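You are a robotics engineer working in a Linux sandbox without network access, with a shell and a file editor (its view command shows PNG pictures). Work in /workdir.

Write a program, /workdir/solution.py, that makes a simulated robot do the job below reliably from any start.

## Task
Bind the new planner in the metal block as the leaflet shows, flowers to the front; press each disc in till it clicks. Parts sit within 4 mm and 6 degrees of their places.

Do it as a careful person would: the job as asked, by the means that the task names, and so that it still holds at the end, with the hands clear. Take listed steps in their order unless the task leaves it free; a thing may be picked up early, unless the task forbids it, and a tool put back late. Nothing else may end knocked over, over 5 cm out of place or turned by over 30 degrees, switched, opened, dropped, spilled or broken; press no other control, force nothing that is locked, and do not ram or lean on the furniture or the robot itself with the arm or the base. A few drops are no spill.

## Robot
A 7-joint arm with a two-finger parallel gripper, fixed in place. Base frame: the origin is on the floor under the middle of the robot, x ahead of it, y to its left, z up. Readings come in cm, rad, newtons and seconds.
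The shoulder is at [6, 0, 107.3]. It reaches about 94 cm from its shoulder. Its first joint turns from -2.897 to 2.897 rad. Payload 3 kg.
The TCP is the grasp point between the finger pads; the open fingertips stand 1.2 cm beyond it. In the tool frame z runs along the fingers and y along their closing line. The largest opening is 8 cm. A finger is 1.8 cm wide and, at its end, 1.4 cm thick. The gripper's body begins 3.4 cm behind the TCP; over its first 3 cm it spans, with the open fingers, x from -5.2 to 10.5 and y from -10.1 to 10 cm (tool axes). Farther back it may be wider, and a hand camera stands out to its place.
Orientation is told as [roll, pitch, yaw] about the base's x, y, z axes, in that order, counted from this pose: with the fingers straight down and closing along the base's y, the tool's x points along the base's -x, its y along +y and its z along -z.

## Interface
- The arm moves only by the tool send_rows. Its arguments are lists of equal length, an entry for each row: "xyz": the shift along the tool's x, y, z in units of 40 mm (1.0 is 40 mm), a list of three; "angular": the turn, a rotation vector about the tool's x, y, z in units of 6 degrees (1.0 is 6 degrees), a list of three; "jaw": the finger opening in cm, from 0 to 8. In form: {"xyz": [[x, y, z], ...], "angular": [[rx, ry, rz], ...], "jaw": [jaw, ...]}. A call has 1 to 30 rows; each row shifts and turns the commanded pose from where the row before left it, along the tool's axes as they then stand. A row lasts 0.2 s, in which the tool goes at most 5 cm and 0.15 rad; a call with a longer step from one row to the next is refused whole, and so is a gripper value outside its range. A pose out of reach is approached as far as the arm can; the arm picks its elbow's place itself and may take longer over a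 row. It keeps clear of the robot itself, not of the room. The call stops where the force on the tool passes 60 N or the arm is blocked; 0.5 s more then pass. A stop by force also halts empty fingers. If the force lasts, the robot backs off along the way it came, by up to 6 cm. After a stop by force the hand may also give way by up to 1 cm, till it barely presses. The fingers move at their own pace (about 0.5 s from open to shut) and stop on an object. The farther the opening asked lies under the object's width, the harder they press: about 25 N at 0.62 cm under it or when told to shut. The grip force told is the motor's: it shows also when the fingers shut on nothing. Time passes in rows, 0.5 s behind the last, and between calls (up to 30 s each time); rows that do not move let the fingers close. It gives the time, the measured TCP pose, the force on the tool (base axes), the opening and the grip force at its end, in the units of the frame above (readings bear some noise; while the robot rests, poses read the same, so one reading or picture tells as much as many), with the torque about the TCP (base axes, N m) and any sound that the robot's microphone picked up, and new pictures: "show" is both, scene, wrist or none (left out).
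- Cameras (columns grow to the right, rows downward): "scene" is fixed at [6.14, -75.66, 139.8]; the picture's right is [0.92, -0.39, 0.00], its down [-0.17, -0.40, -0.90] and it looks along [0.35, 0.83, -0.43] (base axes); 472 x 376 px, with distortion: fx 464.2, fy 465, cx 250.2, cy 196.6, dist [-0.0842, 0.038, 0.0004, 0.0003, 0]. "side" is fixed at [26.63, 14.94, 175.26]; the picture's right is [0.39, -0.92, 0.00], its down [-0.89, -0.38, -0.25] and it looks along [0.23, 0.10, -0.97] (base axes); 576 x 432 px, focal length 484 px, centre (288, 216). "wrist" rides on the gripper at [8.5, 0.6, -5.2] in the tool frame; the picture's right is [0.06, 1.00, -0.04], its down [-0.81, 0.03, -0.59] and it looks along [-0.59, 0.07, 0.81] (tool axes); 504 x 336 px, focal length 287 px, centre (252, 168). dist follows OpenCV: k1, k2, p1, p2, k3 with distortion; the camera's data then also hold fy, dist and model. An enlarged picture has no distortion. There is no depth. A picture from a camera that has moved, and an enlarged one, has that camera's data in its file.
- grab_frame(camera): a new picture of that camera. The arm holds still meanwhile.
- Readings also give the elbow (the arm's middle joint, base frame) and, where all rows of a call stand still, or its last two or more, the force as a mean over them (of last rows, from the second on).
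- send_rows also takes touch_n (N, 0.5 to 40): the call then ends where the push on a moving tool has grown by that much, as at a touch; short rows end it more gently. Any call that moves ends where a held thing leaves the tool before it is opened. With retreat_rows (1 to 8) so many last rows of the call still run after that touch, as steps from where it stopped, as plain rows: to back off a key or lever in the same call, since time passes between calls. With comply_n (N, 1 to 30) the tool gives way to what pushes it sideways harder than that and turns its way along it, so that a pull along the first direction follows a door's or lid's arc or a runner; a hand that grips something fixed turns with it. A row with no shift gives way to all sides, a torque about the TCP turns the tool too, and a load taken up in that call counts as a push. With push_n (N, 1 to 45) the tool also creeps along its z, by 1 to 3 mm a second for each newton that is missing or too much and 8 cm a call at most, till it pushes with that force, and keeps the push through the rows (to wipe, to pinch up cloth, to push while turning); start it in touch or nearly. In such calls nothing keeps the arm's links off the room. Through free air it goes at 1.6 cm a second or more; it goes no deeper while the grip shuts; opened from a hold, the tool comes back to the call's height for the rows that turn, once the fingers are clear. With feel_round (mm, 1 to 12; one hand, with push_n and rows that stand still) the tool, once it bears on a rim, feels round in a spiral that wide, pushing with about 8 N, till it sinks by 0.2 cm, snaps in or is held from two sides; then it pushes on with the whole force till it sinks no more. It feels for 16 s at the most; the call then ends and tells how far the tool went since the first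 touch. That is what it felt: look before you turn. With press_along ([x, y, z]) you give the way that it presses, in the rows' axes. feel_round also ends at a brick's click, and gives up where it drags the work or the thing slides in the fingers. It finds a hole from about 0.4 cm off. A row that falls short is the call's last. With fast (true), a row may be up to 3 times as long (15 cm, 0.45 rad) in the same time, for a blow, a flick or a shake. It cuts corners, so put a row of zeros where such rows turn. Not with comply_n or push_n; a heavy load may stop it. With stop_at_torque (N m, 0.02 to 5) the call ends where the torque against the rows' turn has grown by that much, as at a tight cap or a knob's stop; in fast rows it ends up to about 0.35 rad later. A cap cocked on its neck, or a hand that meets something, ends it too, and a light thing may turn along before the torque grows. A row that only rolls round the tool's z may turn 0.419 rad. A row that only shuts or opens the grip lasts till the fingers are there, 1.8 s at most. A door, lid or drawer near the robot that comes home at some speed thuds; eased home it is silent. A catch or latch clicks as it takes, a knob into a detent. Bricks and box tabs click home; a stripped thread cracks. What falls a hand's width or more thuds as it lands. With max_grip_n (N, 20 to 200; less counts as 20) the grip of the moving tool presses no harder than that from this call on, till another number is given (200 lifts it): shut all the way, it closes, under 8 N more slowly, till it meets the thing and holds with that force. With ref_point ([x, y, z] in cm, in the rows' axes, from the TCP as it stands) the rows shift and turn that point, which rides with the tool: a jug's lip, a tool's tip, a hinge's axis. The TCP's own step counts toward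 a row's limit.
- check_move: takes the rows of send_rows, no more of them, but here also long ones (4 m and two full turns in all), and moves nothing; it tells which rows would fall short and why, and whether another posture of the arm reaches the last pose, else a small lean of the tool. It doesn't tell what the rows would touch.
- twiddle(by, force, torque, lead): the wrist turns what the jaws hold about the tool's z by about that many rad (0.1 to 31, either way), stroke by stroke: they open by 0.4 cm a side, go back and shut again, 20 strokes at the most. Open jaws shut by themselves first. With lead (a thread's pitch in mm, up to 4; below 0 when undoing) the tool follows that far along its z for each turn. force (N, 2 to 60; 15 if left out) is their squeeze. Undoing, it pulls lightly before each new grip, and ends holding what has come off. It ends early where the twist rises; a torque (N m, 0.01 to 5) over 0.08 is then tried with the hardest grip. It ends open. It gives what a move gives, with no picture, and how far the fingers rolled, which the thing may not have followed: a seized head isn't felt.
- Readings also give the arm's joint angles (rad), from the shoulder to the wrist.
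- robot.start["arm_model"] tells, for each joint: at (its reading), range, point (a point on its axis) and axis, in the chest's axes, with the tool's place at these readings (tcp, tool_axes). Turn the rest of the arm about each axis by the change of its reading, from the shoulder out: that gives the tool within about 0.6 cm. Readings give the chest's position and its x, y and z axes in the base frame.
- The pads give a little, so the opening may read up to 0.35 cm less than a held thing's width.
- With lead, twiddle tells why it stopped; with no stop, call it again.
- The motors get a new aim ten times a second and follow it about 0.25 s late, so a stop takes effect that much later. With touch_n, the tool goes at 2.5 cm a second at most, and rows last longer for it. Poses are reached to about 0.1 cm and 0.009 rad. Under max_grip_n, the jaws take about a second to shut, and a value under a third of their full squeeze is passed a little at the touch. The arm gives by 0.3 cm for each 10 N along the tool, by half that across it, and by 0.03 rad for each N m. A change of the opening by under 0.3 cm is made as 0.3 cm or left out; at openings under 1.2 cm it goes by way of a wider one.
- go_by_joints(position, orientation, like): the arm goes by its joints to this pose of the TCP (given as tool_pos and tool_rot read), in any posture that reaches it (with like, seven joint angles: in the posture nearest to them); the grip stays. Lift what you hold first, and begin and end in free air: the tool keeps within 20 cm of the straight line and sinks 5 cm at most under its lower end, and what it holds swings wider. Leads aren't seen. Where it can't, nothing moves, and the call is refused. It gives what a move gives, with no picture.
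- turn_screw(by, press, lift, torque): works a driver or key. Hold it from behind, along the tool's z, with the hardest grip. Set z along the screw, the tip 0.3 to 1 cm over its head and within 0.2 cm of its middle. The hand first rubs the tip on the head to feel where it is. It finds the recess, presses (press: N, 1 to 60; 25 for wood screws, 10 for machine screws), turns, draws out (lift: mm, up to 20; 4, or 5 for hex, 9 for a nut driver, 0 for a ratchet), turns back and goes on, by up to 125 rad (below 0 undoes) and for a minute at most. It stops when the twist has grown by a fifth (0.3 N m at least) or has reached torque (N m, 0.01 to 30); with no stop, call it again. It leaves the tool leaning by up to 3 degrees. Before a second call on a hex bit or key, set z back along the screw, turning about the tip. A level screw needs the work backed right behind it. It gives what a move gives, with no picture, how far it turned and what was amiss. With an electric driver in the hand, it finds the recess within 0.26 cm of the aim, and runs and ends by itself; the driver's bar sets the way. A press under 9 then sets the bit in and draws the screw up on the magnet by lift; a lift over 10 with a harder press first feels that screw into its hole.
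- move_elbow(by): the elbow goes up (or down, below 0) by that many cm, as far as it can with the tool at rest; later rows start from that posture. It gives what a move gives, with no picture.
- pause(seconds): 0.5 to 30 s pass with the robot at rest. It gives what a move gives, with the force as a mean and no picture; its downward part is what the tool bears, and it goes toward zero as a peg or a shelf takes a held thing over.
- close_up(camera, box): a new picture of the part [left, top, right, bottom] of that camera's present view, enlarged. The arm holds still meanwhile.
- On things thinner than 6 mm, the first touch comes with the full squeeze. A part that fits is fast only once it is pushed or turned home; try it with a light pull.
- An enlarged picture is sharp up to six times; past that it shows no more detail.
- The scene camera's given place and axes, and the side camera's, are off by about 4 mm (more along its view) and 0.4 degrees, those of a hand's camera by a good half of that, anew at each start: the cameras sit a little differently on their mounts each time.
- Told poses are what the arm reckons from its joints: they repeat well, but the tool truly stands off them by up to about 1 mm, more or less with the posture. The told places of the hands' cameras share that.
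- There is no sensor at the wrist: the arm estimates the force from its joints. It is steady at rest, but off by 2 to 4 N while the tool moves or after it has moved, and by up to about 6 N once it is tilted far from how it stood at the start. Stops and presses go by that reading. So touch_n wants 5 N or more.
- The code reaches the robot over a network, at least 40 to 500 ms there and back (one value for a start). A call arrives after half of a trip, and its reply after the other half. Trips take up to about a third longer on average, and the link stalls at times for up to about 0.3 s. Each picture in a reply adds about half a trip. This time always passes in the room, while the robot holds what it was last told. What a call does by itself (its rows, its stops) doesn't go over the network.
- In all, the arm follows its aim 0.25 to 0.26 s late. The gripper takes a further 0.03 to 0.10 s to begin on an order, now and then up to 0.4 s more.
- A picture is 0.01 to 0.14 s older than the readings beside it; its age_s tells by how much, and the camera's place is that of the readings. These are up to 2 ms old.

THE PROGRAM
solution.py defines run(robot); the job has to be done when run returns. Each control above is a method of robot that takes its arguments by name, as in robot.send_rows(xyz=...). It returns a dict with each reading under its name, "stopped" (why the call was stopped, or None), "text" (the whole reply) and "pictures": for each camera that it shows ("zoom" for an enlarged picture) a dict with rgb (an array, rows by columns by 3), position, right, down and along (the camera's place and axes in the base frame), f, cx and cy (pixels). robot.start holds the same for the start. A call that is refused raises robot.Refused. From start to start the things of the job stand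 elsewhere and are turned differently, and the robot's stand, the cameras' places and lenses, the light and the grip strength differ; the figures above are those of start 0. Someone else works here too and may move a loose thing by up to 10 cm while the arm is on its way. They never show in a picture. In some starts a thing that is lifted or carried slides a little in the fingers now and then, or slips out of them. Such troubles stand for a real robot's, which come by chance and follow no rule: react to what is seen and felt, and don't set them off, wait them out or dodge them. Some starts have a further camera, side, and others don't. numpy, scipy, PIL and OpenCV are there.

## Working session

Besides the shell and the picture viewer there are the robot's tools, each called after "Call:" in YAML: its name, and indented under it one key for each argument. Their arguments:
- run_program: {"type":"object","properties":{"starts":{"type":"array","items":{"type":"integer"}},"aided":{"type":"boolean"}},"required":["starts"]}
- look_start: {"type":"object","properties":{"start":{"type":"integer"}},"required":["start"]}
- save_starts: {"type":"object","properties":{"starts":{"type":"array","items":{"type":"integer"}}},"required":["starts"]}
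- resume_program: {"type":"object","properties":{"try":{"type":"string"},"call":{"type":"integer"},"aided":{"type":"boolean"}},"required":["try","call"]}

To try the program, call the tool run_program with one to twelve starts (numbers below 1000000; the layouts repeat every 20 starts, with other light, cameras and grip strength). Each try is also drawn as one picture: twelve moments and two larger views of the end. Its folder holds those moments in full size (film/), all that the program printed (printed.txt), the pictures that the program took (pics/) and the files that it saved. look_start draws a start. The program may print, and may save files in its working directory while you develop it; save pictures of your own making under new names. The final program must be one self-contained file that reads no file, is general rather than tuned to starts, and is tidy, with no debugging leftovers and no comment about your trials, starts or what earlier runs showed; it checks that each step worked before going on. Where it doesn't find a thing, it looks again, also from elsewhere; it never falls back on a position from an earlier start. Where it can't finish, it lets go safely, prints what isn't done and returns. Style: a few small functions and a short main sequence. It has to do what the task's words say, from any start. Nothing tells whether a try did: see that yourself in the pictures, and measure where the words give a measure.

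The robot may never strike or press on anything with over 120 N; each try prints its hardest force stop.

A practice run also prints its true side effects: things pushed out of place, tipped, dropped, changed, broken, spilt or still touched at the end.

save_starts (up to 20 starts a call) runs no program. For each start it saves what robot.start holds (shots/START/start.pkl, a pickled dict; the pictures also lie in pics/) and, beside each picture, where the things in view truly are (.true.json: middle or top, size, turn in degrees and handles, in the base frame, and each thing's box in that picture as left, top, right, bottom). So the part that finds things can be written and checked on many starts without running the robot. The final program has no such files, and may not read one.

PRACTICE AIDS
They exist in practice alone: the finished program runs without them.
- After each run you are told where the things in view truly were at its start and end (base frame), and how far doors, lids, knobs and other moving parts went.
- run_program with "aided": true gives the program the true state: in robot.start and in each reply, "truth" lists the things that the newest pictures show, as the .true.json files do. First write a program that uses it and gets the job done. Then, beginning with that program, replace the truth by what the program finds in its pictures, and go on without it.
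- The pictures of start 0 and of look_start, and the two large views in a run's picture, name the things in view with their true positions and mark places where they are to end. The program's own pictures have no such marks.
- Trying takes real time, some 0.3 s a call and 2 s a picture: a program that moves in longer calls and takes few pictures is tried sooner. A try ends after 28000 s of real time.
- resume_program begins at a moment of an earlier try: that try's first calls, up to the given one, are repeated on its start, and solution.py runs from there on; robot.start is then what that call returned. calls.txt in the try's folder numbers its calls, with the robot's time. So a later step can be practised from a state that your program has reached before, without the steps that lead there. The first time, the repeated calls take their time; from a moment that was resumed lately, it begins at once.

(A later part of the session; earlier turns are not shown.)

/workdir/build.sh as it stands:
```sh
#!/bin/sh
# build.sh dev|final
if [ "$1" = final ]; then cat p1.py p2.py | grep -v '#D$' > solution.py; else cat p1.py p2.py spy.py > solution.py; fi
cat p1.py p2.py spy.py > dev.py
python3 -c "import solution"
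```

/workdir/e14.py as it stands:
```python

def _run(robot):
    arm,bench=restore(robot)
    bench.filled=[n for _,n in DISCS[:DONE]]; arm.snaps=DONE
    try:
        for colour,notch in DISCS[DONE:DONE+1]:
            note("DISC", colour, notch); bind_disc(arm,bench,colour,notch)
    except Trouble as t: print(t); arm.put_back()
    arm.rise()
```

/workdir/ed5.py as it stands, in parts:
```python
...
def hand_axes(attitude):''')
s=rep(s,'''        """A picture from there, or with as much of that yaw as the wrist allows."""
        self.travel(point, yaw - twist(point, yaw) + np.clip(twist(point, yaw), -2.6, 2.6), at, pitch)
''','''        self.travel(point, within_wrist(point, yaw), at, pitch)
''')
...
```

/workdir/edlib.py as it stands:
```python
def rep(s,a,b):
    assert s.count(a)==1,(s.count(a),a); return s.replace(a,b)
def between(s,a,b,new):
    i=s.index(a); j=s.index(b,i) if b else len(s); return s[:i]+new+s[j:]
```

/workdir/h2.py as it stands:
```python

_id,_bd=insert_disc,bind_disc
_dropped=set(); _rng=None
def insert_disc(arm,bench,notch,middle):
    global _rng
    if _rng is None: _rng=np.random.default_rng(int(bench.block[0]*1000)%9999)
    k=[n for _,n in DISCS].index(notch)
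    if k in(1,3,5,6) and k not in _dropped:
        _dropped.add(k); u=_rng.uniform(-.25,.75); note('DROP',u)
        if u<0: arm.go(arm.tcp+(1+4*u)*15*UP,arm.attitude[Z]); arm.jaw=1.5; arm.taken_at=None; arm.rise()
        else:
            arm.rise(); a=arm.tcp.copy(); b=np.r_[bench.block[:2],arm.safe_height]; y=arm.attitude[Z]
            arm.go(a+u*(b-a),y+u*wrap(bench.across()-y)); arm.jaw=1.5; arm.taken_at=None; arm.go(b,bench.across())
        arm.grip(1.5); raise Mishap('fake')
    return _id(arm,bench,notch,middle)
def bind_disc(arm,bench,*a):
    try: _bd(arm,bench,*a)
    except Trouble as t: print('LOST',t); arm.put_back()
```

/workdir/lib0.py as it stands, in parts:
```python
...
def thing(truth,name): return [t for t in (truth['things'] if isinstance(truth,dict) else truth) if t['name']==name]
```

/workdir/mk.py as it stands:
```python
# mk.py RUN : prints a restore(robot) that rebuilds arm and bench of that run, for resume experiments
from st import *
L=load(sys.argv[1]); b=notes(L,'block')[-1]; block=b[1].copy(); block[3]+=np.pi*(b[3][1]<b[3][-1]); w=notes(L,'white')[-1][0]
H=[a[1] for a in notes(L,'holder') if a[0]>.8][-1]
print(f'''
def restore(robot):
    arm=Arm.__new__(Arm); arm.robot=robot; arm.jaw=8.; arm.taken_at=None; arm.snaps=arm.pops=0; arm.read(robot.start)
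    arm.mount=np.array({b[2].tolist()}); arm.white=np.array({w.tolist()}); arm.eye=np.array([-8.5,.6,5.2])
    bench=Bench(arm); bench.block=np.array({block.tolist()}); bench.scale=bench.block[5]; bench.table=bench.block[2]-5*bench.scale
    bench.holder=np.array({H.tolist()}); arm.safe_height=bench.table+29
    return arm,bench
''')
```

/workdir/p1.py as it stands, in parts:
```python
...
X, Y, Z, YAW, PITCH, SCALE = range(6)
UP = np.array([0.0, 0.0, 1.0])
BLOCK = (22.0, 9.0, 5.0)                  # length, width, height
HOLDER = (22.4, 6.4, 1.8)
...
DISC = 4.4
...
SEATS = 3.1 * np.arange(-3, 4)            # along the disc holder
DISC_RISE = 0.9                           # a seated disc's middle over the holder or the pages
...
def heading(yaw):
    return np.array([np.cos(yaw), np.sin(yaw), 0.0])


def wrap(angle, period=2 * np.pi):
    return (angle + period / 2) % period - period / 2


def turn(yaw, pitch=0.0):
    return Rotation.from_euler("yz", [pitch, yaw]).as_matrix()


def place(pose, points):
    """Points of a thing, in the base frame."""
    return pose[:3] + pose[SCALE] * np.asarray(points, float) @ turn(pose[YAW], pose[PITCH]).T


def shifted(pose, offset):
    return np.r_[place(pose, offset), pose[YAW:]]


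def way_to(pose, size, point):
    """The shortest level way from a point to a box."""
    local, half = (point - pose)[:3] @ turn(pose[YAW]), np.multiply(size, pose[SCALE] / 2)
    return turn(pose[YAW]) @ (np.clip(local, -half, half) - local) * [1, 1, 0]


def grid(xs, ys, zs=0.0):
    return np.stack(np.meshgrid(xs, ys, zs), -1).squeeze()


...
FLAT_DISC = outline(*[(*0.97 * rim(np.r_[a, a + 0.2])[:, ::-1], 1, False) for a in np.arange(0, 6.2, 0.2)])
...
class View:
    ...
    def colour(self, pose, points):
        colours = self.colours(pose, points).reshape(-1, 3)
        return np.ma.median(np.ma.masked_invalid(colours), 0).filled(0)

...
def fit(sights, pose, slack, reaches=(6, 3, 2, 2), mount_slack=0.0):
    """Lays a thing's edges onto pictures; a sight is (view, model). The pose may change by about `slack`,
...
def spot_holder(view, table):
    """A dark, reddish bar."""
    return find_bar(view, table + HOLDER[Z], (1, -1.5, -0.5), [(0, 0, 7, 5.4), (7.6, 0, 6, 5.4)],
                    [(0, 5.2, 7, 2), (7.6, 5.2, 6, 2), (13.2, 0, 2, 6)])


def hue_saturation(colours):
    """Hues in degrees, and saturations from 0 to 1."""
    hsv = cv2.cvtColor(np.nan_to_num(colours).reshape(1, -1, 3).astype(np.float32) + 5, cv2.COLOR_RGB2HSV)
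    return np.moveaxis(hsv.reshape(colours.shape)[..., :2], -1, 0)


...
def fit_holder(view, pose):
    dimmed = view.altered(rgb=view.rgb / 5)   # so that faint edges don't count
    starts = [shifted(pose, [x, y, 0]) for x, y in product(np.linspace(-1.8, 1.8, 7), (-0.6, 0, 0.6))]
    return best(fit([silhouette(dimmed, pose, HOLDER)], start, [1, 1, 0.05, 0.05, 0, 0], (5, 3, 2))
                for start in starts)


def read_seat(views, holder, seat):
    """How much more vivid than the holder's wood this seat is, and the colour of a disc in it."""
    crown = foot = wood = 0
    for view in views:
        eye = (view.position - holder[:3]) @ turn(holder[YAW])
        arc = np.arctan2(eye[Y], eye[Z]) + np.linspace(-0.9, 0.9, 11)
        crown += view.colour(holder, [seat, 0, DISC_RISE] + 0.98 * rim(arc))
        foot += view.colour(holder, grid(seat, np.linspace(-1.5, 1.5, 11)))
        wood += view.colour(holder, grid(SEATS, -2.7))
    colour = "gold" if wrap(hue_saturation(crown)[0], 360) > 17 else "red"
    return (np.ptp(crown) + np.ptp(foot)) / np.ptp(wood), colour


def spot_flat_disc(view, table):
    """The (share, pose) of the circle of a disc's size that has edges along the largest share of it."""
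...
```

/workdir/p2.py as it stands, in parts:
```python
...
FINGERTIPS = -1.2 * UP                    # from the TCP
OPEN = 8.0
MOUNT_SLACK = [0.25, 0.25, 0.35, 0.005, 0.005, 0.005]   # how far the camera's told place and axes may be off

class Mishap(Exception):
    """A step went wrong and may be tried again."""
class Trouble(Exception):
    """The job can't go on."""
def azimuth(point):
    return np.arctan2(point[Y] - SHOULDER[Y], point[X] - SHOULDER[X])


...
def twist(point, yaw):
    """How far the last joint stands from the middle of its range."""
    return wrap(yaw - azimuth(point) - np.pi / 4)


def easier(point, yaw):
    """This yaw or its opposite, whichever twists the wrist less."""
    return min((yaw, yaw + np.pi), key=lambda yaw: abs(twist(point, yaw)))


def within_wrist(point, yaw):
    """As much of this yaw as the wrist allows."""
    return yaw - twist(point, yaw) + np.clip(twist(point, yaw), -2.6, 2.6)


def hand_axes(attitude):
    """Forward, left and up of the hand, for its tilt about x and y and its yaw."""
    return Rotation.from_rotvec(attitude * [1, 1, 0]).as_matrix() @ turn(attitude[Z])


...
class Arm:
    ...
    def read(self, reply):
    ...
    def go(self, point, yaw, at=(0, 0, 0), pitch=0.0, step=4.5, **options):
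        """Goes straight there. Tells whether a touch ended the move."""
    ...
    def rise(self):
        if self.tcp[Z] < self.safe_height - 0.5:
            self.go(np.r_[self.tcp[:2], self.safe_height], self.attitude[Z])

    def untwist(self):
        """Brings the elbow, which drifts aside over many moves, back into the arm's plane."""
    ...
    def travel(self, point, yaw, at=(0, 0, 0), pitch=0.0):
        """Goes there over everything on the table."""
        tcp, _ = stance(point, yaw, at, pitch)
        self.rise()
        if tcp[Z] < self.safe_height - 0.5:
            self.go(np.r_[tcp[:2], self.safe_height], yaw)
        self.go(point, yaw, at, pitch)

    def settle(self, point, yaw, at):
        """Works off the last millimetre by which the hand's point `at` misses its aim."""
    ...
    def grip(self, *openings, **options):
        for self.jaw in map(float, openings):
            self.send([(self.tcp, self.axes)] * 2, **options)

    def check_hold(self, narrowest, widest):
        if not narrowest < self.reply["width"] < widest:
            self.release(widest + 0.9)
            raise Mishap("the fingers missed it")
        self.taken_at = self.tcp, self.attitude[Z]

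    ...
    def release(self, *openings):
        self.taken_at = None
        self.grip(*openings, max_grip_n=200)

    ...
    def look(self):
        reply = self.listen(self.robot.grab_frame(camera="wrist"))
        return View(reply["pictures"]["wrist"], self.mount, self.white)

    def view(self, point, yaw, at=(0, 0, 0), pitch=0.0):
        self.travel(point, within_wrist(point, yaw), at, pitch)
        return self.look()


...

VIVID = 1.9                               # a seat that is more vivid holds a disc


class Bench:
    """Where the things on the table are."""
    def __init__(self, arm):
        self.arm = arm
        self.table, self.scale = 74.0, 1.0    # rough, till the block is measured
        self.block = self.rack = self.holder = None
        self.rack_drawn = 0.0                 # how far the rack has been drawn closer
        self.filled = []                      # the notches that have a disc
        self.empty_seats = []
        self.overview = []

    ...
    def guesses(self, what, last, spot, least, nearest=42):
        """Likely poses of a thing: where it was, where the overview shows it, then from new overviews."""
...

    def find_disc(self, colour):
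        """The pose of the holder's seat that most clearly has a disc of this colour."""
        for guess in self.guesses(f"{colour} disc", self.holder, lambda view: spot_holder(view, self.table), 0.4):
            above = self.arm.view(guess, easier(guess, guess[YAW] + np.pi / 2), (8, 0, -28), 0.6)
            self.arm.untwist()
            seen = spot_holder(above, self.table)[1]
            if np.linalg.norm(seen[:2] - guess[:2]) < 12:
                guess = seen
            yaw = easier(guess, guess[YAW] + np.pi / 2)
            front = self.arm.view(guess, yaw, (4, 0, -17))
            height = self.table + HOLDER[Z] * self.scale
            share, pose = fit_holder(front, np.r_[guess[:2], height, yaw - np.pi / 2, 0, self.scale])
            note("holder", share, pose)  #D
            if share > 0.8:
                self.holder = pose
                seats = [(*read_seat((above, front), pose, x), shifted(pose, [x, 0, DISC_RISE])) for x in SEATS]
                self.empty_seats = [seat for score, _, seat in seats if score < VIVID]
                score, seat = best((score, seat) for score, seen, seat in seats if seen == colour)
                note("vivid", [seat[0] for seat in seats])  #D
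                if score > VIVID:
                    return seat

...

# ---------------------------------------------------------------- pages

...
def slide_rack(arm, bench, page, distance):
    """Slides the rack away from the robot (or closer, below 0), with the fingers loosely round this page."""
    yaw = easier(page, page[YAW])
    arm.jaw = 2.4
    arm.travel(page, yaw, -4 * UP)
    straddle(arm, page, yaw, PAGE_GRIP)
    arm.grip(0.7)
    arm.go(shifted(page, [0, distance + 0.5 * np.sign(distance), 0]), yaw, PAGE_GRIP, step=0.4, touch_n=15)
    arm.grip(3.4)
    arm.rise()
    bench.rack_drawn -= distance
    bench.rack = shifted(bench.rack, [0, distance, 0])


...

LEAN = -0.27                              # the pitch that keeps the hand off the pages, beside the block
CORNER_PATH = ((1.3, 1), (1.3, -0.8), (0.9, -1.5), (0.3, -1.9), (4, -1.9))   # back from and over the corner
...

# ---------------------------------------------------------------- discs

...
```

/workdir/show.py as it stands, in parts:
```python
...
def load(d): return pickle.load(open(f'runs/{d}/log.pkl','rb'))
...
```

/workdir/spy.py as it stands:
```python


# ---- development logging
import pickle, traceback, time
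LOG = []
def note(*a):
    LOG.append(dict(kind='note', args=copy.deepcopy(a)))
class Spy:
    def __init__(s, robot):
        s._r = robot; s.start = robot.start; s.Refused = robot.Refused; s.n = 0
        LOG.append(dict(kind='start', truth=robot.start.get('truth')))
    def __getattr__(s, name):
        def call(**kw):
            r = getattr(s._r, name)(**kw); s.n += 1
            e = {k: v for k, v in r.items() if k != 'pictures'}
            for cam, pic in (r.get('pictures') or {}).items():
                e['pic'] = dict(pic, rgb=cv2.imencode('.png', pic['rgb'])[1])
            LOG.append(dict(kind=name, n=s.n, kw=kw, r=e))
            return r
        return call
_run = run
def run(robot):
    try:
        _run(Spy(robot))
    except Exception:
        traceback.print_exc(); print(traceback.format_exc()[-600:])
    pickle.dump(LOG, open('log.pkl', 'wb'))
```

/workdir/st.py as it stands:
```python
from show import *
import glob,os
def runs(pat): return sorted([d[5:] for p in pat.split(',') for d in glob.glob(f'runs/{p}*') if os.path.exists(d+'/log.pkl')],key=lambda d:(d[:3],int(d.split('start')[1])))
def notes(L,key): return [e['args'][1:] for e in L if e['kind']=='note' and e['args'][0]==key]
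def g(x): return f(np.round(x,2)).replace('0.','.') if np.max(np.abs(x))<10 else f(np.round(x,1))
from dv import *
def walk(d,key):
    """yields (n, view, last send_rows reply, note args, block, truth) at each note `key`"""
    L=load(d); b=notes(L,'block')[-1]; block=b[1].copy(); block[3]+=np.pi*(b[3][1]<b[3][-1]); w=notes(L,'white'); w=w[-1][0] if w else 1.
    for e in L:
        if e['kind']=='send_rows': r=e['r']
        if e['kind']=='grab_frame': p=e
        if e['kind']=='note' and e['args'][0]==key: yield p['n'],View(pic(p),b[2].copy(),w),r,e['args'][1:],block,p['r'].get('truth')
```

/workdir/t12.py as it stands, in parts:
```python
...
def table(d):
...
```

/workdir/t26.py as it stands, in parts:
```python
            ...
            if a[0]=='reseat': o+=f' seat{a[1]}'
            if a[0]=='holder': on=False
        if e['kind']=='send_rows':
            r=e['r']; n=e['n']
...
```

```bash
cd /workdir
cp p1.py p1_039.py; cp p2.py p2_039.py; cat > ed7.py <<'EOF'
from edlib import *
s=open('p1_039.py').read()
s=between(s,'def way_to(','def grid(','''def gaps(pose, size, points):
    """The level distances from a box to these points."""
    local = ((points - pose[:3]) @ turn(pose[YAW]))[:, :2]
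    return np.linalg.norm(np.maximum(abs(local) - np.multiply(size[:2], pose[SCALE] / 2), 0), axis=1)


''')
open('p1.py','w').write(s)
s=open('p2_039.py').read()
s=between(s,'    def find_disc(','# ---------------------------------------------------------------- pages','''    def find_seats(self, content):
        """The poses of the holder's seats that show this content, a colour or "empty"; the most vivid last."""
        for guess in self.guesses(f"{content} seat", self.holder, lambda view: spot_holder(view, self.table), 0.4):
            above = self.arm.view(guess, easier(guess, guess[YAW] + np.pi / 2), (8, 0, -28), 0.6)
            self.arm.untwist()
            seen = spot_holder(above, self.table)[1]
            if np.linalg.norm(seen[:2] - guess[:2]) < 12:
                guess = seen
            yaw = easier(guess, guess[YAW] + np.pi / 2)
            front = self.arm.view(guess, yaw, (4, 0, -17))
            height = self.table + HOLDER[Z] * self.scale
            share, pose = fit_holder(front, np.r_[guess[:2], height, yaw - np.pi / 2, 0, self.scale])
            note("holder", share, pose)  #D
            if share > 0.8:
                self.holder = pose
                seats = sorted((*read_seat((above, front), pose, seat), seat) for seat in SEATS)
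                note("vivid", [seat[0] for seat in seats])  #D
                if found := [shifted(pose, [seat, 0, DISC_RISE]) for _, seen, seat in seats if seen == content]:
                    return found

    def find_flat_disc(self):
        for guess in self.guesses("missing disc", None, lambda view: spot_flat_disc(view, self.table), 0.76, 30):
            above = self.arm.view(guess, azimuth(guess), (8, 0, -24), 0.6)
            share, disc = fit([(above, FLAT_DISC)], guess, [1, 1, 1, 0, 0, 0], (12, 6, 3, 2))
            note("flat", share, guess, disc)  #D
            if share > 0.7:
                return disc

    def crowding(self, point, yaw):
        """How much the block and the holder are in the way of the hand down there."""
        hand = point[:3] + HAND @ turn(yaw).T
        near = [np.exp(-gaps(*box, hand)).sum() for box in ((self.block, BLOCK), (self.holder, HOLDER))]
        return np.dot(near, (3, 1)) + 0.05 * abs(twist(point, yaw))


''')
s=rep(s,'''VIVID = 1.9                               # a seat that is more vivid holds a disc


''','')
s=rep(s,'''        self.empty_seats = []
''','')
s=rep(s,'''OPEN = 8.0
''','''HAND = np.r_[grid(0, [-10, -7, -4, 4, 7, 10]), grid([-10, -6], 0)]   # its body and camera, seen from above
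OPEN = 8.0
''')
s=between(s,'def within_wrist(','def hand_axes(','')
s=rep(s,'''        self.travel(point, within_wrist(point, yaw), at, pitch)
''','''        """A picture from there, or with as much of that yaw as the wrist allows."""
        self.travel(point, yaw - twist(point, yaw) + np.clip(twist(point, yaw), -2.6, 2.6), at, pitch)
''')
s=between(s,'LEAN = -0.27','# ---------------------------------------------------------------- discs','''TIPPING_PITCH = 0.38                      # the hand leans over the holder
UPRIGHT_PITCH = -0.6                      # a disc that was tipped there then stands upright


def take_by_rim(arm, bench):
    """Lifts a disc that lies flat, so lightly that it can pivot in the fingers. Returns its middle in the hand."""
    disc, size = bench.find_flat_disc(), DISC * bench.scale
    arm.jaw = size + 1
    for yaw in sorted(azimuth(disc) + np.arange(-1.6, 3.3, 0.3), key=lambda yaw: bench.crowding(disc, yaw))[:6:2]:
        arm.travel(disc, yaw, -20 * UP)
        if not arm.go(disc, yaw, FINGERTIPS - UP, step=0.5, touch_n=8):
            break
    else:
        raise Trouble("a fallen disc lies out of the hand's reach")
    arm.settle(disc, yaw, FINGERTIPS - UP)
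    arm.go(disc, yaw, FINGERTIPS + 2 * UP, step=0.15, touch_n=7)
    arm.grip(size - 1.4, max_grip_n=20)
    arm.check_hold(size - 0.6, size + 0.2)
    disc[Z] = arm.tcp[Z] + FINGERTIPS[Z] + 0.4
    _, disc = fit([(arm.look(), FLAT_DISC)], disc, [0.3, 0.3, 0, 0, 0, 0])
    middle = ((disc[:3] - arm.tcp) @ arm.axes - 0.2 * UP) * [1, 0, 1]
    note("rim", _, middle)  #D
    arm.go(arm.tcp + 3 * UP, yaw, step=1)
    return middle


def tip_up(arm, bench, middle):
    """Sets half of the held disc on the holder's corner, and sinks till the other half rests on the table."""
    bench.find_seats("empty")
    along = easier(bench.holder, bench.holder[YAW])
    corner = bench.holder[:3] + turn(along) @ np.multiply(HOLDER, [-0.5, 0.5, 0]) * bench.scale
    yaw = along - np.pi / 4
    beside = corner - bench.scale * heading(yaw)
    arm.travel(beside + 2 * UP, yaw, middle, TIPPING_PITCH)
    arm.settle(beside + 2 * UP, yaw, middle)
    note("tip")  #D
    arm.go(beside - UP, yaw, middle, TIPPING_PITCH, step=0.15, touch_n=18)
    note("upright")  #D
    arm.go(beside + 4 * UP, yaw, middle, TIPPING_PITCH, step=1)


def return_to_holder(arm, bench, middle):
    """Lowers the held disc into the rearmost empty seat, where the camera clears the other discs."""
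    seats = bench.find_seats("empty")
    yaw = easier(bench.holder, bench.holder[YAW])
    seat = min(seats, key=lambda seat: seat[:3] @ heading(yaw))
    arm.travel(place(seat, [0, 0, 6]), yaw, middle, UPRIGHT_PITCH)
    for along in (0, 0.12, -0.12, 0.24, -0.24, 0.36, -0.36):
        point = seat[:3] + along * heading(yaw)
        arm.go(point + 1.9 * UP, yaw, middle, UPRIGHT_PITCH, step=1)
        arm.settle(point + 1.9 * UP, yaw, middle)
        note("reseat", along)  #D
        if not arm.go(point + 0.5 * UP, yaw, middle, UPRIGHT_PITCH, step=0.1, touch_n=6):
            return arm.release(5.6)
    raise Mishap("it did not enter the holder")


def reach_disc(arm, bench, colour):
    """The seat of a disc of this colour. If the holder has none, a fallen one is stood back in it."""
    for _ in range(3):
        arm.rise()
        arm.jaw = OPEN
        with suppress(Trouble):
            return bench.find_seats(colour)[-1]
        bench.find_seats("empty")
        middle = take_by_rim(arm, bench)
        tip_up(arm, bench, middle)
        return_to_holder(arm, bench, middle)
    raise Mishap("it did not stay in the holder")


''')
s=rep(s,'''    bench.find_seats("empty")
    along =''','''    along =''')
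open('p2.py','w').write(s)
s=open('p1.py').read()
s=rep(s,'''this seat is, and the colour of a disc in it."""''','''this seat is, and what that makes it: gold, red or empty."""''')
s=rep(s,'''    colour = "gold" if wrap(hue_saturation(crown)[0], 360) > 17 else "red"
    return (np.ptp(crown) + np.ptp(foot)) / np.ptp(wood), colour
''','''    vivid = (np.ptp(crown) + np.ptp(foot)) / np.ptp(wood)
    return vivid, "empty" if vivid < 1.9 else "gold" if wrap(hue_saturation(crown)[0], 360) > 17 else "red"
''')
open('p1.py','w').write(s)
s=open('t26.py').read()
s=s.replace("if a[0]=='holder': on=False","if a[0]=='rolled': on=False\n            if a[0]=='rim': t=min(thing(r['truth'],'binding disc'),key=lambda t:np.linalg.norm(np.subtract(t['centre'],r['tool_pos']))); o+=f\" rim{g(a[1])}{g(a[2]-np.subtract(t['centre'],r['tool_pos'])@Rot.from_euler('xyz',r['tool_rot']).as_matrix())}\"")
open('t26.py','w').write(s)
EOF
python3 ed7.py; ./build.sh dev; sed -i "s/H=\[a\[1\] for a in notes(L,'holder') if a\[0\]>.8\]\[-1\]/H=[a[1] for a in notes(L,'holder') if a[0]>.8][0]/" mk.py; (cat p1.py p2.py spy.py; python3 mk.py 039_start264; echo DONE=3; cat e14.py) > solution.py; ./sh.sh 039_start264 300 360 | grep -E "DISC|guess" | cut -c1-60
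```

```text
314 DISC gold 7.62
320 guess gold disc 0 .912 [46.579 29.169 75.03 2.723 . 1.]
335 guess gold disc 52 .925 [46.653 28.67 75.03 2.723 . 1.]
351 guess gold disc 58 .79 [47.383 28.531 75.03 2.723 . 1.]
356 guess missing disc 0 .964 [47.178 36.188 74.23 . . 1.]
```

Call:
resume_program:
  try: "039_start264"
  call: 350
  aided: true

```text
start 264: the program ran to its end; ended at 772 s after 108 calls; force stops 0; side effects: none; picture: runs/040_start264/film.png
truly, at the start (base frame, cm): binding block middle [26.6, 49.0, 75.7], turned -153.0 degrees; front cover middle [16.2, 66.5, 79.9], turned -98.0 degrees; pink section middle [20.3, 66.0, 79.6], turned 82.0 degrees; yellow section middle [8.5, 67.6, 79.6], turned 82.0 degrees; blue section middle [24.2, 65.5, 79.6], turned 82.0 degrees; back cover middle [12.3, 67.0, 79.9], turned -98.0 degrees; binding disc middle [53.2, 25.8, 75.9], turned 160.0 degrees; binding disc middle [44.7, 29.3, 75.9], turned -22.0 degrees; binding disc middle [41.8, 30.5, 75.9], turned 155.0 degrees; binding disc middle [39.0, 31.7, 75.9], turned 158.0 degrees; binding disc middle [50.3, 27.0, 75.9], turned -22.0 degrees; binding disc middle [56.0, 24.7, 75.9], turned 158.0 degrees; binding disc middle [47.5, 28.2, 75.9], turned 158.0 degrees; page rack middle [16.3, 66.5, 74.9], turned -98.0 degrees
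truly, at the end (base frame, cm): binding block middle [26.6, 49.0, 75.7], turned -153.0 degrees; front cover middle [26.0, 50.5, 79.9], turned -153.0 degrees; pink section middle [26.3, 49.8, 80.3], turned 27.0 degrees; yellow section middle [26.7, 49.0, 80.3], turned 27.0 degrees; blue section middle [27.0, 48.3, 80.3], turned 27.0 degrees; back cover middle [27.4, 47.6, 79.9], turned -153.0 degrees; binding disc middle [28.9, 50.2, 87.0], turned -153.0 degrees; binding disc middle [44.6, 29.4, 75.9], turned -22.0 degrees; binding disc middle [24.5, 47.9, 87.0], turned -153.0 degrees; binding disc middle [38.9, 31.7, 75.9], turned 158.0 degrees; binding disc middle [20.0, 45.6, 87.0], turned -153.0 degrees; binding disc middle [56.0, 24.9, 75.9], turned 158.0 degrees; binding disc middle [33.4, 52.4, 87.0], turned -153.0 degrees; page rack middle [16.3, 66.5, 74.9], turned -98.0 degrees; disc rack middle [47.4, 28.2, 74.1], turned -22.0 degrees
```

```bash
cd /workdir; python3 t26.py 040 full | cut -c1-120 | head -48; python3 - <<'EOF'
from t12 import *
L=load('040_start264')
for e in L:
    if e['kind']=='send_rows': r=e['r']
    if e['kind']=='note' and e['args'][0] in('reseat','upright'):
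        print(min(thing(r['truth'],'binding disc'),key=lambda t:np.linalg.norm(np.subtract(t['centre'],r['tool_pos']))))
EOF
```

```text
040_start264 
  @44 share1. err[-.04 .11 -.21]
    46 [52.42, 40.82, 102.2] F[ 1.  0. -2.] w5.4 [-6.6 21.3 -15.2]
    47 [47.3, 36.22, 102.2] F[-1. -0. -0.] w5.4 [-1.6 -21.2 -15.3]
    48 [47.34, 36.19, 93.16] F[-2. -1.  1.] w5.4 [6.6 2.9 -17.3]
    49 [47.38, 36.12, 78.49] F[-1. -0.  0.] w5.4 [-. .02 -5.09]
    50 [47.42, 36.26, 75.35] F[-1. -1. -1.] w5.4 [.13 .1 -1.95]
    51 [47.43, 36.26, 75.46] F[-1. -1. -1.] w5.4 [.13 .09 -2.06]
    52 [47.28, 36.19, 75.34] F[-2. -1. -0.] w5.4 [-.02 .14 -1.94]
    53 [47.37, 36.25, 75.4] F[-1. -1. -2.] w5.4 [.08 .12 -2.] stop@54
    54 [47.37, 36.16, 74.47] F[-0. -0.  1.] w5.4 [.02 .06 -1.07]
    55 [47.37, 36.16, 74.47] F[-1. -0.  0.] w4.22 [-.05 .13 -1.07] rim.55[-.19 -.13 .07]
    57 [47.34, 36.14, 77.49] F[-0.  1. -2.] w4.22 [-.01 .07 -.99]
    58 [47.38, 36.2, 102.21] F[-0. -1. -1.] w4.22 [-.09 .08 -1.01]
    59 [56.71, 20.8, 102.19] F[ 1. -0. -0.] w4.22 [-.18 .08 -.99]
    60 [56.75, 20.72, 77.9] F[ 0. -0. -2.] w4.22 [-.2 -.02 -1.05]
    61 [56.72, 20.88, 77.86] F[-0. -0. -2.] w4.22 [-.12 .02 -1.08]
    62 [56.72, 20.79, 77.79] F[-1. -0. -2.] w4.22 [-.15 .02 -1.02] stop@63
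    63 [56.75, 20.89, 75.42] F[ 0. -1.  0.] w4.2 [-.16 .05 -.95] upright
    64 [56.68, 20.75, 79.79] F[-1. -1. -2.] w4.2 [-.26 .01 -.95]
    65 [56.57, 20.66, 102.29] F[-0. -1. -2.] w4.2 [-.2 -.06 -.89]
    66 [51.03, 36.77, 102.63] F[-0. -1. -1.] w4.2 [-.14 -.13 -.98]
    68 [45.86, 25.04, 102.24] F[ 2.  0. -1.] w4.2 [-.16 .01 -.94]
    69 [45.85, 25.02, 92.05] F[ 1.  1. -0.] w4.2 [-.22 -.03 -.95]
    71 [45.81, 25.02, 102.28] F[ 2.  0. -2.] w4.2 [-.21 -.07 -.88]
    72 [53.56, 25.93, 102.16] F[ 1. -1. -0.] w4.2 [-.18 .07 -.86]
    73 [53.45, 25.85, 82.83] F[ 1. -1.  0.] w4.2 [-.18 .08 -.88]
    74 [53.48, 25.88, 78.75] F[ 1. -2.  1.] w4.2 [-.19 .12 -.9]
    75 [53.46, 25.89, 78.77] F[ 1. -2.  1.] w4.2 [-.13 .03 -.85] seat0 disc @76[-.1 . .]
    76 [53.57, 25.9, 77.33] F[-1. -2.  1.] w4.2 [-.16 .05 -.9]
    77 [53.58, 25.91, 77.22] F[ 0. -1.  1.] w5.6 [-.62 .22 -1.29]
    78 [53.68, 26.06, 102.27] F[ 0. -1. -2.] w5.6 [0.2 0.3 -26.5]
    79 [50.74, 36.86, 102.55] F[ 0. -1. -1.] w8.0 [15.5 22. -8.1]
    81 [46.15, 25.29, 102.21] F[ 1. -0. -1.] w8.0 [3.3 2.9 -26.3]
    82 [46.27, 25.16, 92.02] F[1. 1. 0.] w8.0 [3.4 3. -16.1]
    84 [46.18, 25.18, 102.25] F[ 0.  1. -2.] w8.0 [3.4 2.9 -26.4]
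    85 [56.91, 24.7, 102.31] F[ 1. -0. -0.] w8.0 [1. 0.1 -26.4]
    86 [56.84, 24.58, 89.89] F[0. 0. 0.] w8.0 [0.9 -0. -14.]
{'name': 'binding disc', 'centre': [56.9, 20.4, 74.6], 'size': [0.4, 4.3, 4.3], 'yaw': 119.0, 'tilt': 103, 'foot_top_z': [72.7, 76.5]}
{'name': 'binding disc', 'centre': [53.1, 26.0, 78.0], 'size': [0.4, 4.3, 4.3], 'yaw': 161.0, 'tilt': 107, 'foot_top_z': [75.2, 80.7]}
```

```bash
cd /workdir && python3 - <<'EOF'
from edlib import *
s=open('p2.py').read()
s=between(s,'    disc[Z] = arm.tcp[Z] + FINGERTIPS[Z] + 0.4','    arm.go(arm.tcp + 3 * UP, yaw, step=1)','''    middle = np.r_[(disc[:3] - arm.tcp) @ arm.axes[:, X], 0, FINGERTIPS[Z] + 0.25]
    note("rim", 0, middle)  #D
''')
s=rep(s,'touch_n=18','touch_n=15')
open('p2.py','w').write(s)
EOF
./build.sh dev; cat p1.py p2.py spy.py h2.py > solution.py
```

```text
(no output)
```

Call:
run_program:
  starts: [263,265,266,267,268,269]
  aided: true

```text
start 263: the program ran to its end; ended at 1786 s after 984 calls; force stops 0; side effects: bind disc2 on the floor; picture: runs/041_start263/film.png
truly, at the start (base frame, cm): binding block middle [30.0, 75.0, 76.0], turned 173.0 degrees; front cover middle [-0.9, 67.6, 80.2], turned 0.0 degrees; pink section middle [-0.9, 71.6, 79.9], turned 0.0 degrees; yellow section middle [-0.9, 75.5, 79.9], turned 0.0 degrees; blue section middle [-1.0, 59.9, 79.9], turned 180.0 degrees; back cover middle [-1.0, 63.7, 80.2], turned 0.0 degrees; binding disc middle [35.4, 52.8, 76.2], turned 176.0 degrees; binding disc middle [41.4, 52.4, 76.2], turned 176.0 degrees; binding disc middle [38.4, 52.6, 76.2], turned 176.0 degrees; binding disc middle [50.4, 51.8, 76.2], turned 176.0 degrees; binding disc middle [47.4, 52.0, 76.2], turned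 -2.0 degrees; binding disc middle [44.4, 52.2, 76.2], turned -4.0 degrees; binding disc middle [53.4, 51.6, 76.2], turned -4.0 degrees
truly, at the end (base frame, cm): binding block middle [30.0, 75.0, 76.0], turned 173.0 degrees; front cover middle [30.2, 76.5, 80.2], turned 173.0 degrees; pink section middle [30.2, 75.7, 80.6], turned -7.0 degrees; yellow section middle [30.0, 75.0, 80.6], turned -7.0 degrees; blue section middle [30.0, 74.2, 80.6], turned 173.0 degrees; back cover middle [29.9, 73.5, 80.2], turned -7.0 degrees; binding disc middle [32.5, 74.7, 87.1], turned 173.0 degrees; binding disc middle [25.1, 75.6, 87.1], turned 173.0 degrees; binding disc middle [41.0, 114.6, -0.2], turned -73.0 degrees; binding disc middle [30.0, 75.0, 87.1], turned 173.0 degrees; binding disc middle [27.6, 75.3, 87.1], turned -7.0 degrees; binding disc middle [34.9, 74.3, 87.1], turned -7.0 degrees; binding disc middle [37.4, 74.0, 87.1], turned -7.0 degrees; leaflet middle [33.4, 99.9, 87.8], turned 5.0 degrees; disc rack middle [44.5, 51.7, 74.5], turned 9.0 degrees; page rack middle [-0.9, 67.5, 75.3], turned 0.0 degrees
A gold disc: fake.
A gold disc: it did not enter the holder.
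A gold disc: fake.
A gold disc: it did not enter the holder.
A gold disc: it did not enter the holder.
LOST a gold disc is not in its notch
A red disc: fake.
A red disc: fake.

start 265: the program ran to its end; ended at 1820 s after 1007 calls; force stops 0; side effects: none; picture: runs/041_start265/film.png
truly, at the start (base frame, cm): binding block middle [33.1, 43.6, 75.6], turned 44.0 degrees; front cover middle [6.4, 63.6, 80.1], turned -60.0 degrees; pink section middle [17.2, 69.9, 79.8], turned 120.0 degrees; yellow section middle [2.7, 61.4, 79.8], turned 120.0 degrees; blue section middle [13.6, 67.8, 79.8], turned 120.0 degrees; back cover middle [10.1, 65.7, 80.1], turned -60.0 degrees; binding disc middle [42.8, 29.8, 75.8], turned -34.0 degrees; binding disc middle [53.6, 22.6, 75.8], turned -34.0 degrees; binding disc middle [45.5, 28.0, 75.8], turned -34.0 degrees; binding disc middle [56.3, 20.8, 75.8], turned -34.0 degrees; binding disc middle [48.2, 26.2, 75.8], turned -34.0 degrees; binding disc middle [59.0, 19.0, 75.8], turned -34.0 degrees; binding disc middle [50.9, 24.4, 75.8], turned -34.0 degrees; disc rack middle [50.8, 24.3, 74.0], turned -34.0 degrees
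truly, at the end (base frame, cm): binding block middle [33.1, 43.6, 75.6], turned 44.0 degrees; front cover middle [34.3, 42.5, 80.1], turned 44.0 degrees; pink section middle [33.7, 43.1, 80.5], turned 44.0 degrees; yellow section middle [33.2, 43.7, 80.5], turned 44.0 degrees; blue section middle [32.6, 44.2, 80.5], turned 44.0 degrees; back cover middle [31.9, 44.9, 80.1], turned -136.0 degrees; binding disc middle [35.1, 45.5, 87.6], turned 45.0 degrees; binding disc middle [29.4, 39.9, 87.6], turned 45.0 degrees; binding disc middle [31.3, 41.8, 87.6], turned 45.0 degrees; binding disc middle [33.2, 43.7, 87.6], turned 45.0 degrees; binding disc middle [37.7, 35.4, 73.2], turned 70.0 degrees; binding disc middle [62.8, 17.3, 73.2], turned 65.0 degrees; binding disc middle [27.5, 38.1, 87.6], turned 45.0 degrees; page rack middle [10.1, 65.7, 74.8], turned -60.0 degrees; leaflet middle [46.4, 78.0, 87.3], turned -44.0 degrees
A gold disc: fake.
A gold disc: fake.
A gold disc: it did not enter the holder.
A gold disc: it did not enter the holder.
A gold disc: it did not enter the holder.
LOST a gold disc is not in its notch
A red disc: fake.
A red disc: fake.
LOST the empty seat was not found

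start 266: the program ran to its end; ended at 1847 s after 1074 calls; force stops 0; side effects: bind disc1 was dropped, not set down; picture: runs/041_start266/film.png
truly, at the start (base frame, cm): binding block middle [65.0, 3.2, 75.7], turned 73.0 degrees; front cover middle [79.2, 27.4, 79.8], turned -105.0 degrees; pink section middle [83.0, 26.4, 79.5], turned -105.0 degrees; yellow section middle [71.8, 29.4, 79.5], turned 75.0 degrees; blue section middle [86.8, 25.4, 79.5], turned -105.0 degrees; back cover middle [75.4, 28.4, 79.8], turned -105.0 degrees; binding disc middle [66.3, -22.9, 75.9], turned 87.0 degrees; binding disc middle [65.6, -34.9, 75.9], turned 87.0 degrees; binding disc middle [65.2, -40.9, 75.9], turned 87.0 degrees; binding disc middle [65.4, -37.9, 75.9], turned 87.0 degrees; binding disc middle [66.1, -25.9, 75.9], turned 87.0 degrees; binding disc middle [65.9, -28.9, 75.9], turned 87.0 degrees; binding disc middle [65.7, -31.9, 75.9], turned 87.0 degrees; disc rack middle [65.7, -31.9, 74.1], turned -93.0 degrees
truly, at the end (base frame, cm): binding block middle [65.0, 3.2, 75.7], turned 73.0 degrees; front cover middle [66.5, 2.8, 79.8], turned 73.0 degrees; pink section middle [65.7, 3.0, 80.2], turned -107.0 degrees; yellow section middle [65.0, 3.2, 80.2], turned 73.0 degrees; blue section middle [64.2, 3.4, 80.2], turned -107.0 degrees; back cover middle [63.4, 3.7, 79.8], turned -107.0 degrees; binding disc middle [65.7, 5.6, 86.8], turned 73.0 degrees; binding disc middle [65.4, -22.0, 75.2], turned -94.0 degrees; binding disc middle [64.2, 0.8, 86.8], turned 74.0 degrees; binding disc middle [65.2, -37.8, 75.9], turned 86.0 degrees; binding disc middle [65.0, 5.3, 88.0], turned 73.0 degrees; binding disc middle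 [63.5, -1.5, 86.8], turned 74.0 degrees; binding disc middle [62.8, -3.9, 86.8], turned 74.0 degrees; leaflet middle [99.7, -11.8, 86.4], turned -83.0 degrees; page rack middle [78.4, 27.6, 74.9], turned -104.0 degrees
A gold disc: fake.
A gold disc: it did not click in.
A gold disc: it did not click in.
A gold disc: it did not click in.
A gold disc: it did not click in.
LOST the missing disc was not found
A red disc: fake.
A red disc: the fingers missed it.
A red disc: the fingers missed it.
A red disc: the fingers missed it.
LOST a red disc is not in its notch
A red disc: the fingers missed it.
A red disc: the fingers missed it.
A red disc: the fingers missed it.
A red disc: the fingers missed it.
LOST a red disc is not in its notch

start 267: the program ran to its end; ended at 1184 s after 596 calls; force stops 0; side effects: bind disc3 was dropped, not set down; picture: runs/041_start267/film.png
truly, at the start (base frame, cm): binding block middle [20.1, 47.7, 75.5], turned 142.0 degrees; front cover middle [-3.7, 77.3, 79.5], turned -40.0 degrees; pink section middle [1.2, 83.1, 79.2], turned 140.0 degrees; yellow section middle [-1.2, 80.2, 79.2], turned 140.0 degrees; blue section middle [-8.5, 71.6, 79.2], turned 140.0 degrees; back cover middle [-6.1, 74.4, 79.5], turned -40.0 degrees; binding disc middle [41.9, 31.0, 75.7], turned 102.0 degrees; binding disc middle [39.6, 42.4, 75.7], turned -78.0 degrees; binding disc middle [41.3, 33.8, 75.7], turned 102.0 degrees; binding disc middle [39.0, 45.2, 75.7], turned 102.0 degrees; binding disc middle [40.7, 36.7, 75.7], turned 104.0 degrees; binding disc middle [40.2, 39.5, 75.7], turned -78.0 degrees; binding disc middle [38.4, 48.1, 75.7], turned -78.0 degrees; disc rack middle [40.2, 39.5, 74.0],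 turned -78.0 degrees
truly, at the end (base frame, cm): binding block middle [20.1, 47.7, 75.5], turned 142.0 degrees; front cover middle [20.9, 48.8, 79.5], turned 142.0 degrees; pink section middle [20.5, 48.3, 79.8], turned 142.0 degrees; yellow section middle [20.0, 47.7, 79.8], turned 142.0 degrees; blue section middle [19.6, 47.1, 79.8], turned 142.0 degrees; back cover middle [19.1, 46.5, 79.5], turned -38.0 degrees; binding disc middle [18.2, 49.1, 86.2], turned 142.0 degrees; binding disc middle [23.8, 44.8, 86.2], turned -38.0 degrees; binding disc middle [21.9, 46.2, 86.2], turned 142.0 degrees; binding disc middle [33.1, 45.8, 73.6], turned 146.0 degrees; binding disc middle [25.7, 43.3, 86.2], turned 142.0 degrees; binding disc middle [40.2, 39.9, 75.7], turned -78.0 degrees; binding disc middle [31.0, 47.4, 73.3], turned 144.0 degrees; disc rack middle [40.1, 39.8, 74.0], turned -78.0 degrees; leaflet middle [35.5, 86.7, 87.2], turned -24.0 degrees
A gold disc: fake.
LOST a fallen disc lies out of the hand's reach
A red disc: the fingers met something.
A red disc: fake.
LOST the empty seat was not found
LOST the empty seat was not found

start 268: the program ran to its end; ended at 1256 s after 764 calls; force stops 0; side effects: bind disc4 on the floor; bind disc5 was dropped, not set down; picture: runs/041_start268/film.png
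truly, at the start (base frame, cm): binding block middle [39.4, 57.0, 77.4], turned -134.0 degrees; front cover middle [20.3, 75.8, 81.6], turned -41.0 degrees; pink section middle [15.2, 70.0, 81.3], turned 139.0 degrees; yellow section middle [22.9, 78.8, 81.3], turned -41.0 degrees; blue section middle [25.5, 81.8, 81.3], turned -41.0 degrees; back cover middle [17.7, 72.8, 81.6], turned -41.0 degrees; binding disc middle [57.9, 36.3, 77.6], turned 1.0 degrees; binding disc middle [60.9, 36.4, 77.6], turned 1.0 degrees; binding disc middle [73.0, 36.5, 77.6], turned 1.0 degrees; binding disc middle [70.0, 36.5, 77.6], turned -179.0 degrees; binding disc middle [66.9, 36.5, 77.6], turned 1.0 degrees; binding disc middle [54.8, 36.3, 77.6], turned -179.0 degrees; binding disc middle [63.9, 36.4, 77.6], turned -179.0 degrees; disc rack middle [63.9, 36.4, 75.9], turned 1.0 degrees
truly, at the end (base frame, cm): binding block middle [39.4, 57.0, 77.4], turned -134.0 degrees; front cover middle [38.4, 58.1, 81.6], turned -134.0 degrees; pink section middle [38.9, 57.6, 82.0], turned 46.0 degrees; yellow section middle [39.4, 57.0, 82.0], turned -134.0 degrees; blue section middle [40.0, 56.5, 82.0], turned -134.0 degrees; back cover middle [40.5, 56.0, 81.6], turned -134.0 degrees; binding disc middle [41.2, 58.8, 88.6], turned 46.0 degrees; binding disc middle [39.4, 57.0, 88.6], turned 46.0 degrees; binding disc middle [37.7, 55.3, 88.6], turned 47.0 degrees; binding disc middle [42.9, 60.6, 88.6], turned -134.0 degrees; binding disc middle [84.7, -14.8, 1.2], turned 97.0 degrees; binding disc middle [55.1, 35.9, 77.6], turned 5.0 degrees; binding disc middle [44.6, 62.4, 88.6], turned -134.0 degrees; page rack middle [20.4, 75.1, 76.6], turned -43.0 degrees
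A gold disc: fake.
A gold disc: fake.
LOST the missing disc was not found
A red disc: fake.
A red disc: fake.
LOST the missing disc was not found

start 269: the program ran to its end; ended at 1177 s after 635 calls; force stops 0; side effects: bind disc1 was dropped, not set down; picture: runs/041_start269/film.png
truly, at the start (base frame, cm): binding block middle [70.9, 35.0, 75.6], turned -127.0 degrees; front cover middle [52.0, 65.0, 79.9], turned -78.0 degrees; pink section middle [60.0, 66.7, 79.5], turned 102.0 degrees; yellow section middle [56.1, 65.8, 79.5], turned 102.0 degrees; blue section middle [44.2, 63.3, 79.5], turned 102.0 degrees; back cover middle [48.0, 64.1, 79.9], turned -78.0 degrees; binding disc middle [74.9, 14.3, 75.8], turned -81.0 degrees; binding disc middle [76.9, 1.9, 75.8], turned -81.0 degrees; binding disc middle [75.4, 11.2, 75.8], turned -81.0 degrees; binding disc middle [77.9, -4.3, 75.8], turned -81.0 degrees; binding disc middle [77.4, -1.2, 75.8], turned -82.0 degrees; binding disc middle [75.9, 8.1, 75.8], turned -79.0 degrees; binding disc middle [76.4, 5.0, 75.8], turned -81.0 degrees
truly, at the end (base frame, cm): binding block middle [70.9, 35.0, 75.6], turned -127.0 degrees; front cover middle [69.6, 36.0, 79.9], turned -127.0 degrees; pink section middle [70.2, 35.5, 80.3], turned 53.0 degrees; yellow section middle [70.9, 35.0, 80.3], turned 53.0 degrees; blue section middle [71.6, 34.5, 80.3], turned 53.0 degrees; back cover middle [72.1, 34.0, 79.9], turned -127.0 degrees; binding disc middle [72.5, 37.0, 87.1], turned 53.0 degrees; binding disc middle [73.2, 22.4, 75.3], turned 3.0 degrees; binding disc middle [69.4, 32.9, 87.1], turned 52.0 degrees; binding disc middle [70.9, 35.0, 87.1], turned 53.0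 degrees; binding disc middle [66.3, 28.9, 87.1], turned 53.0 degrees; binding disc middle [74.0, 39.1, 87.1], turned 53.0 degrees; binding disc middle [75.6, 41.1, 87.1], turned 53.0 degrees; leaflet middle [92.3, 47.1, 86.7], turned -83.0 degrees; page rack middle [51.0, 64.5, 74.7], turned -80.0 degrees
A gold disc: fake.
A gold disc: fake.
A red disc: fake.
LOST the missing disc was not found
```

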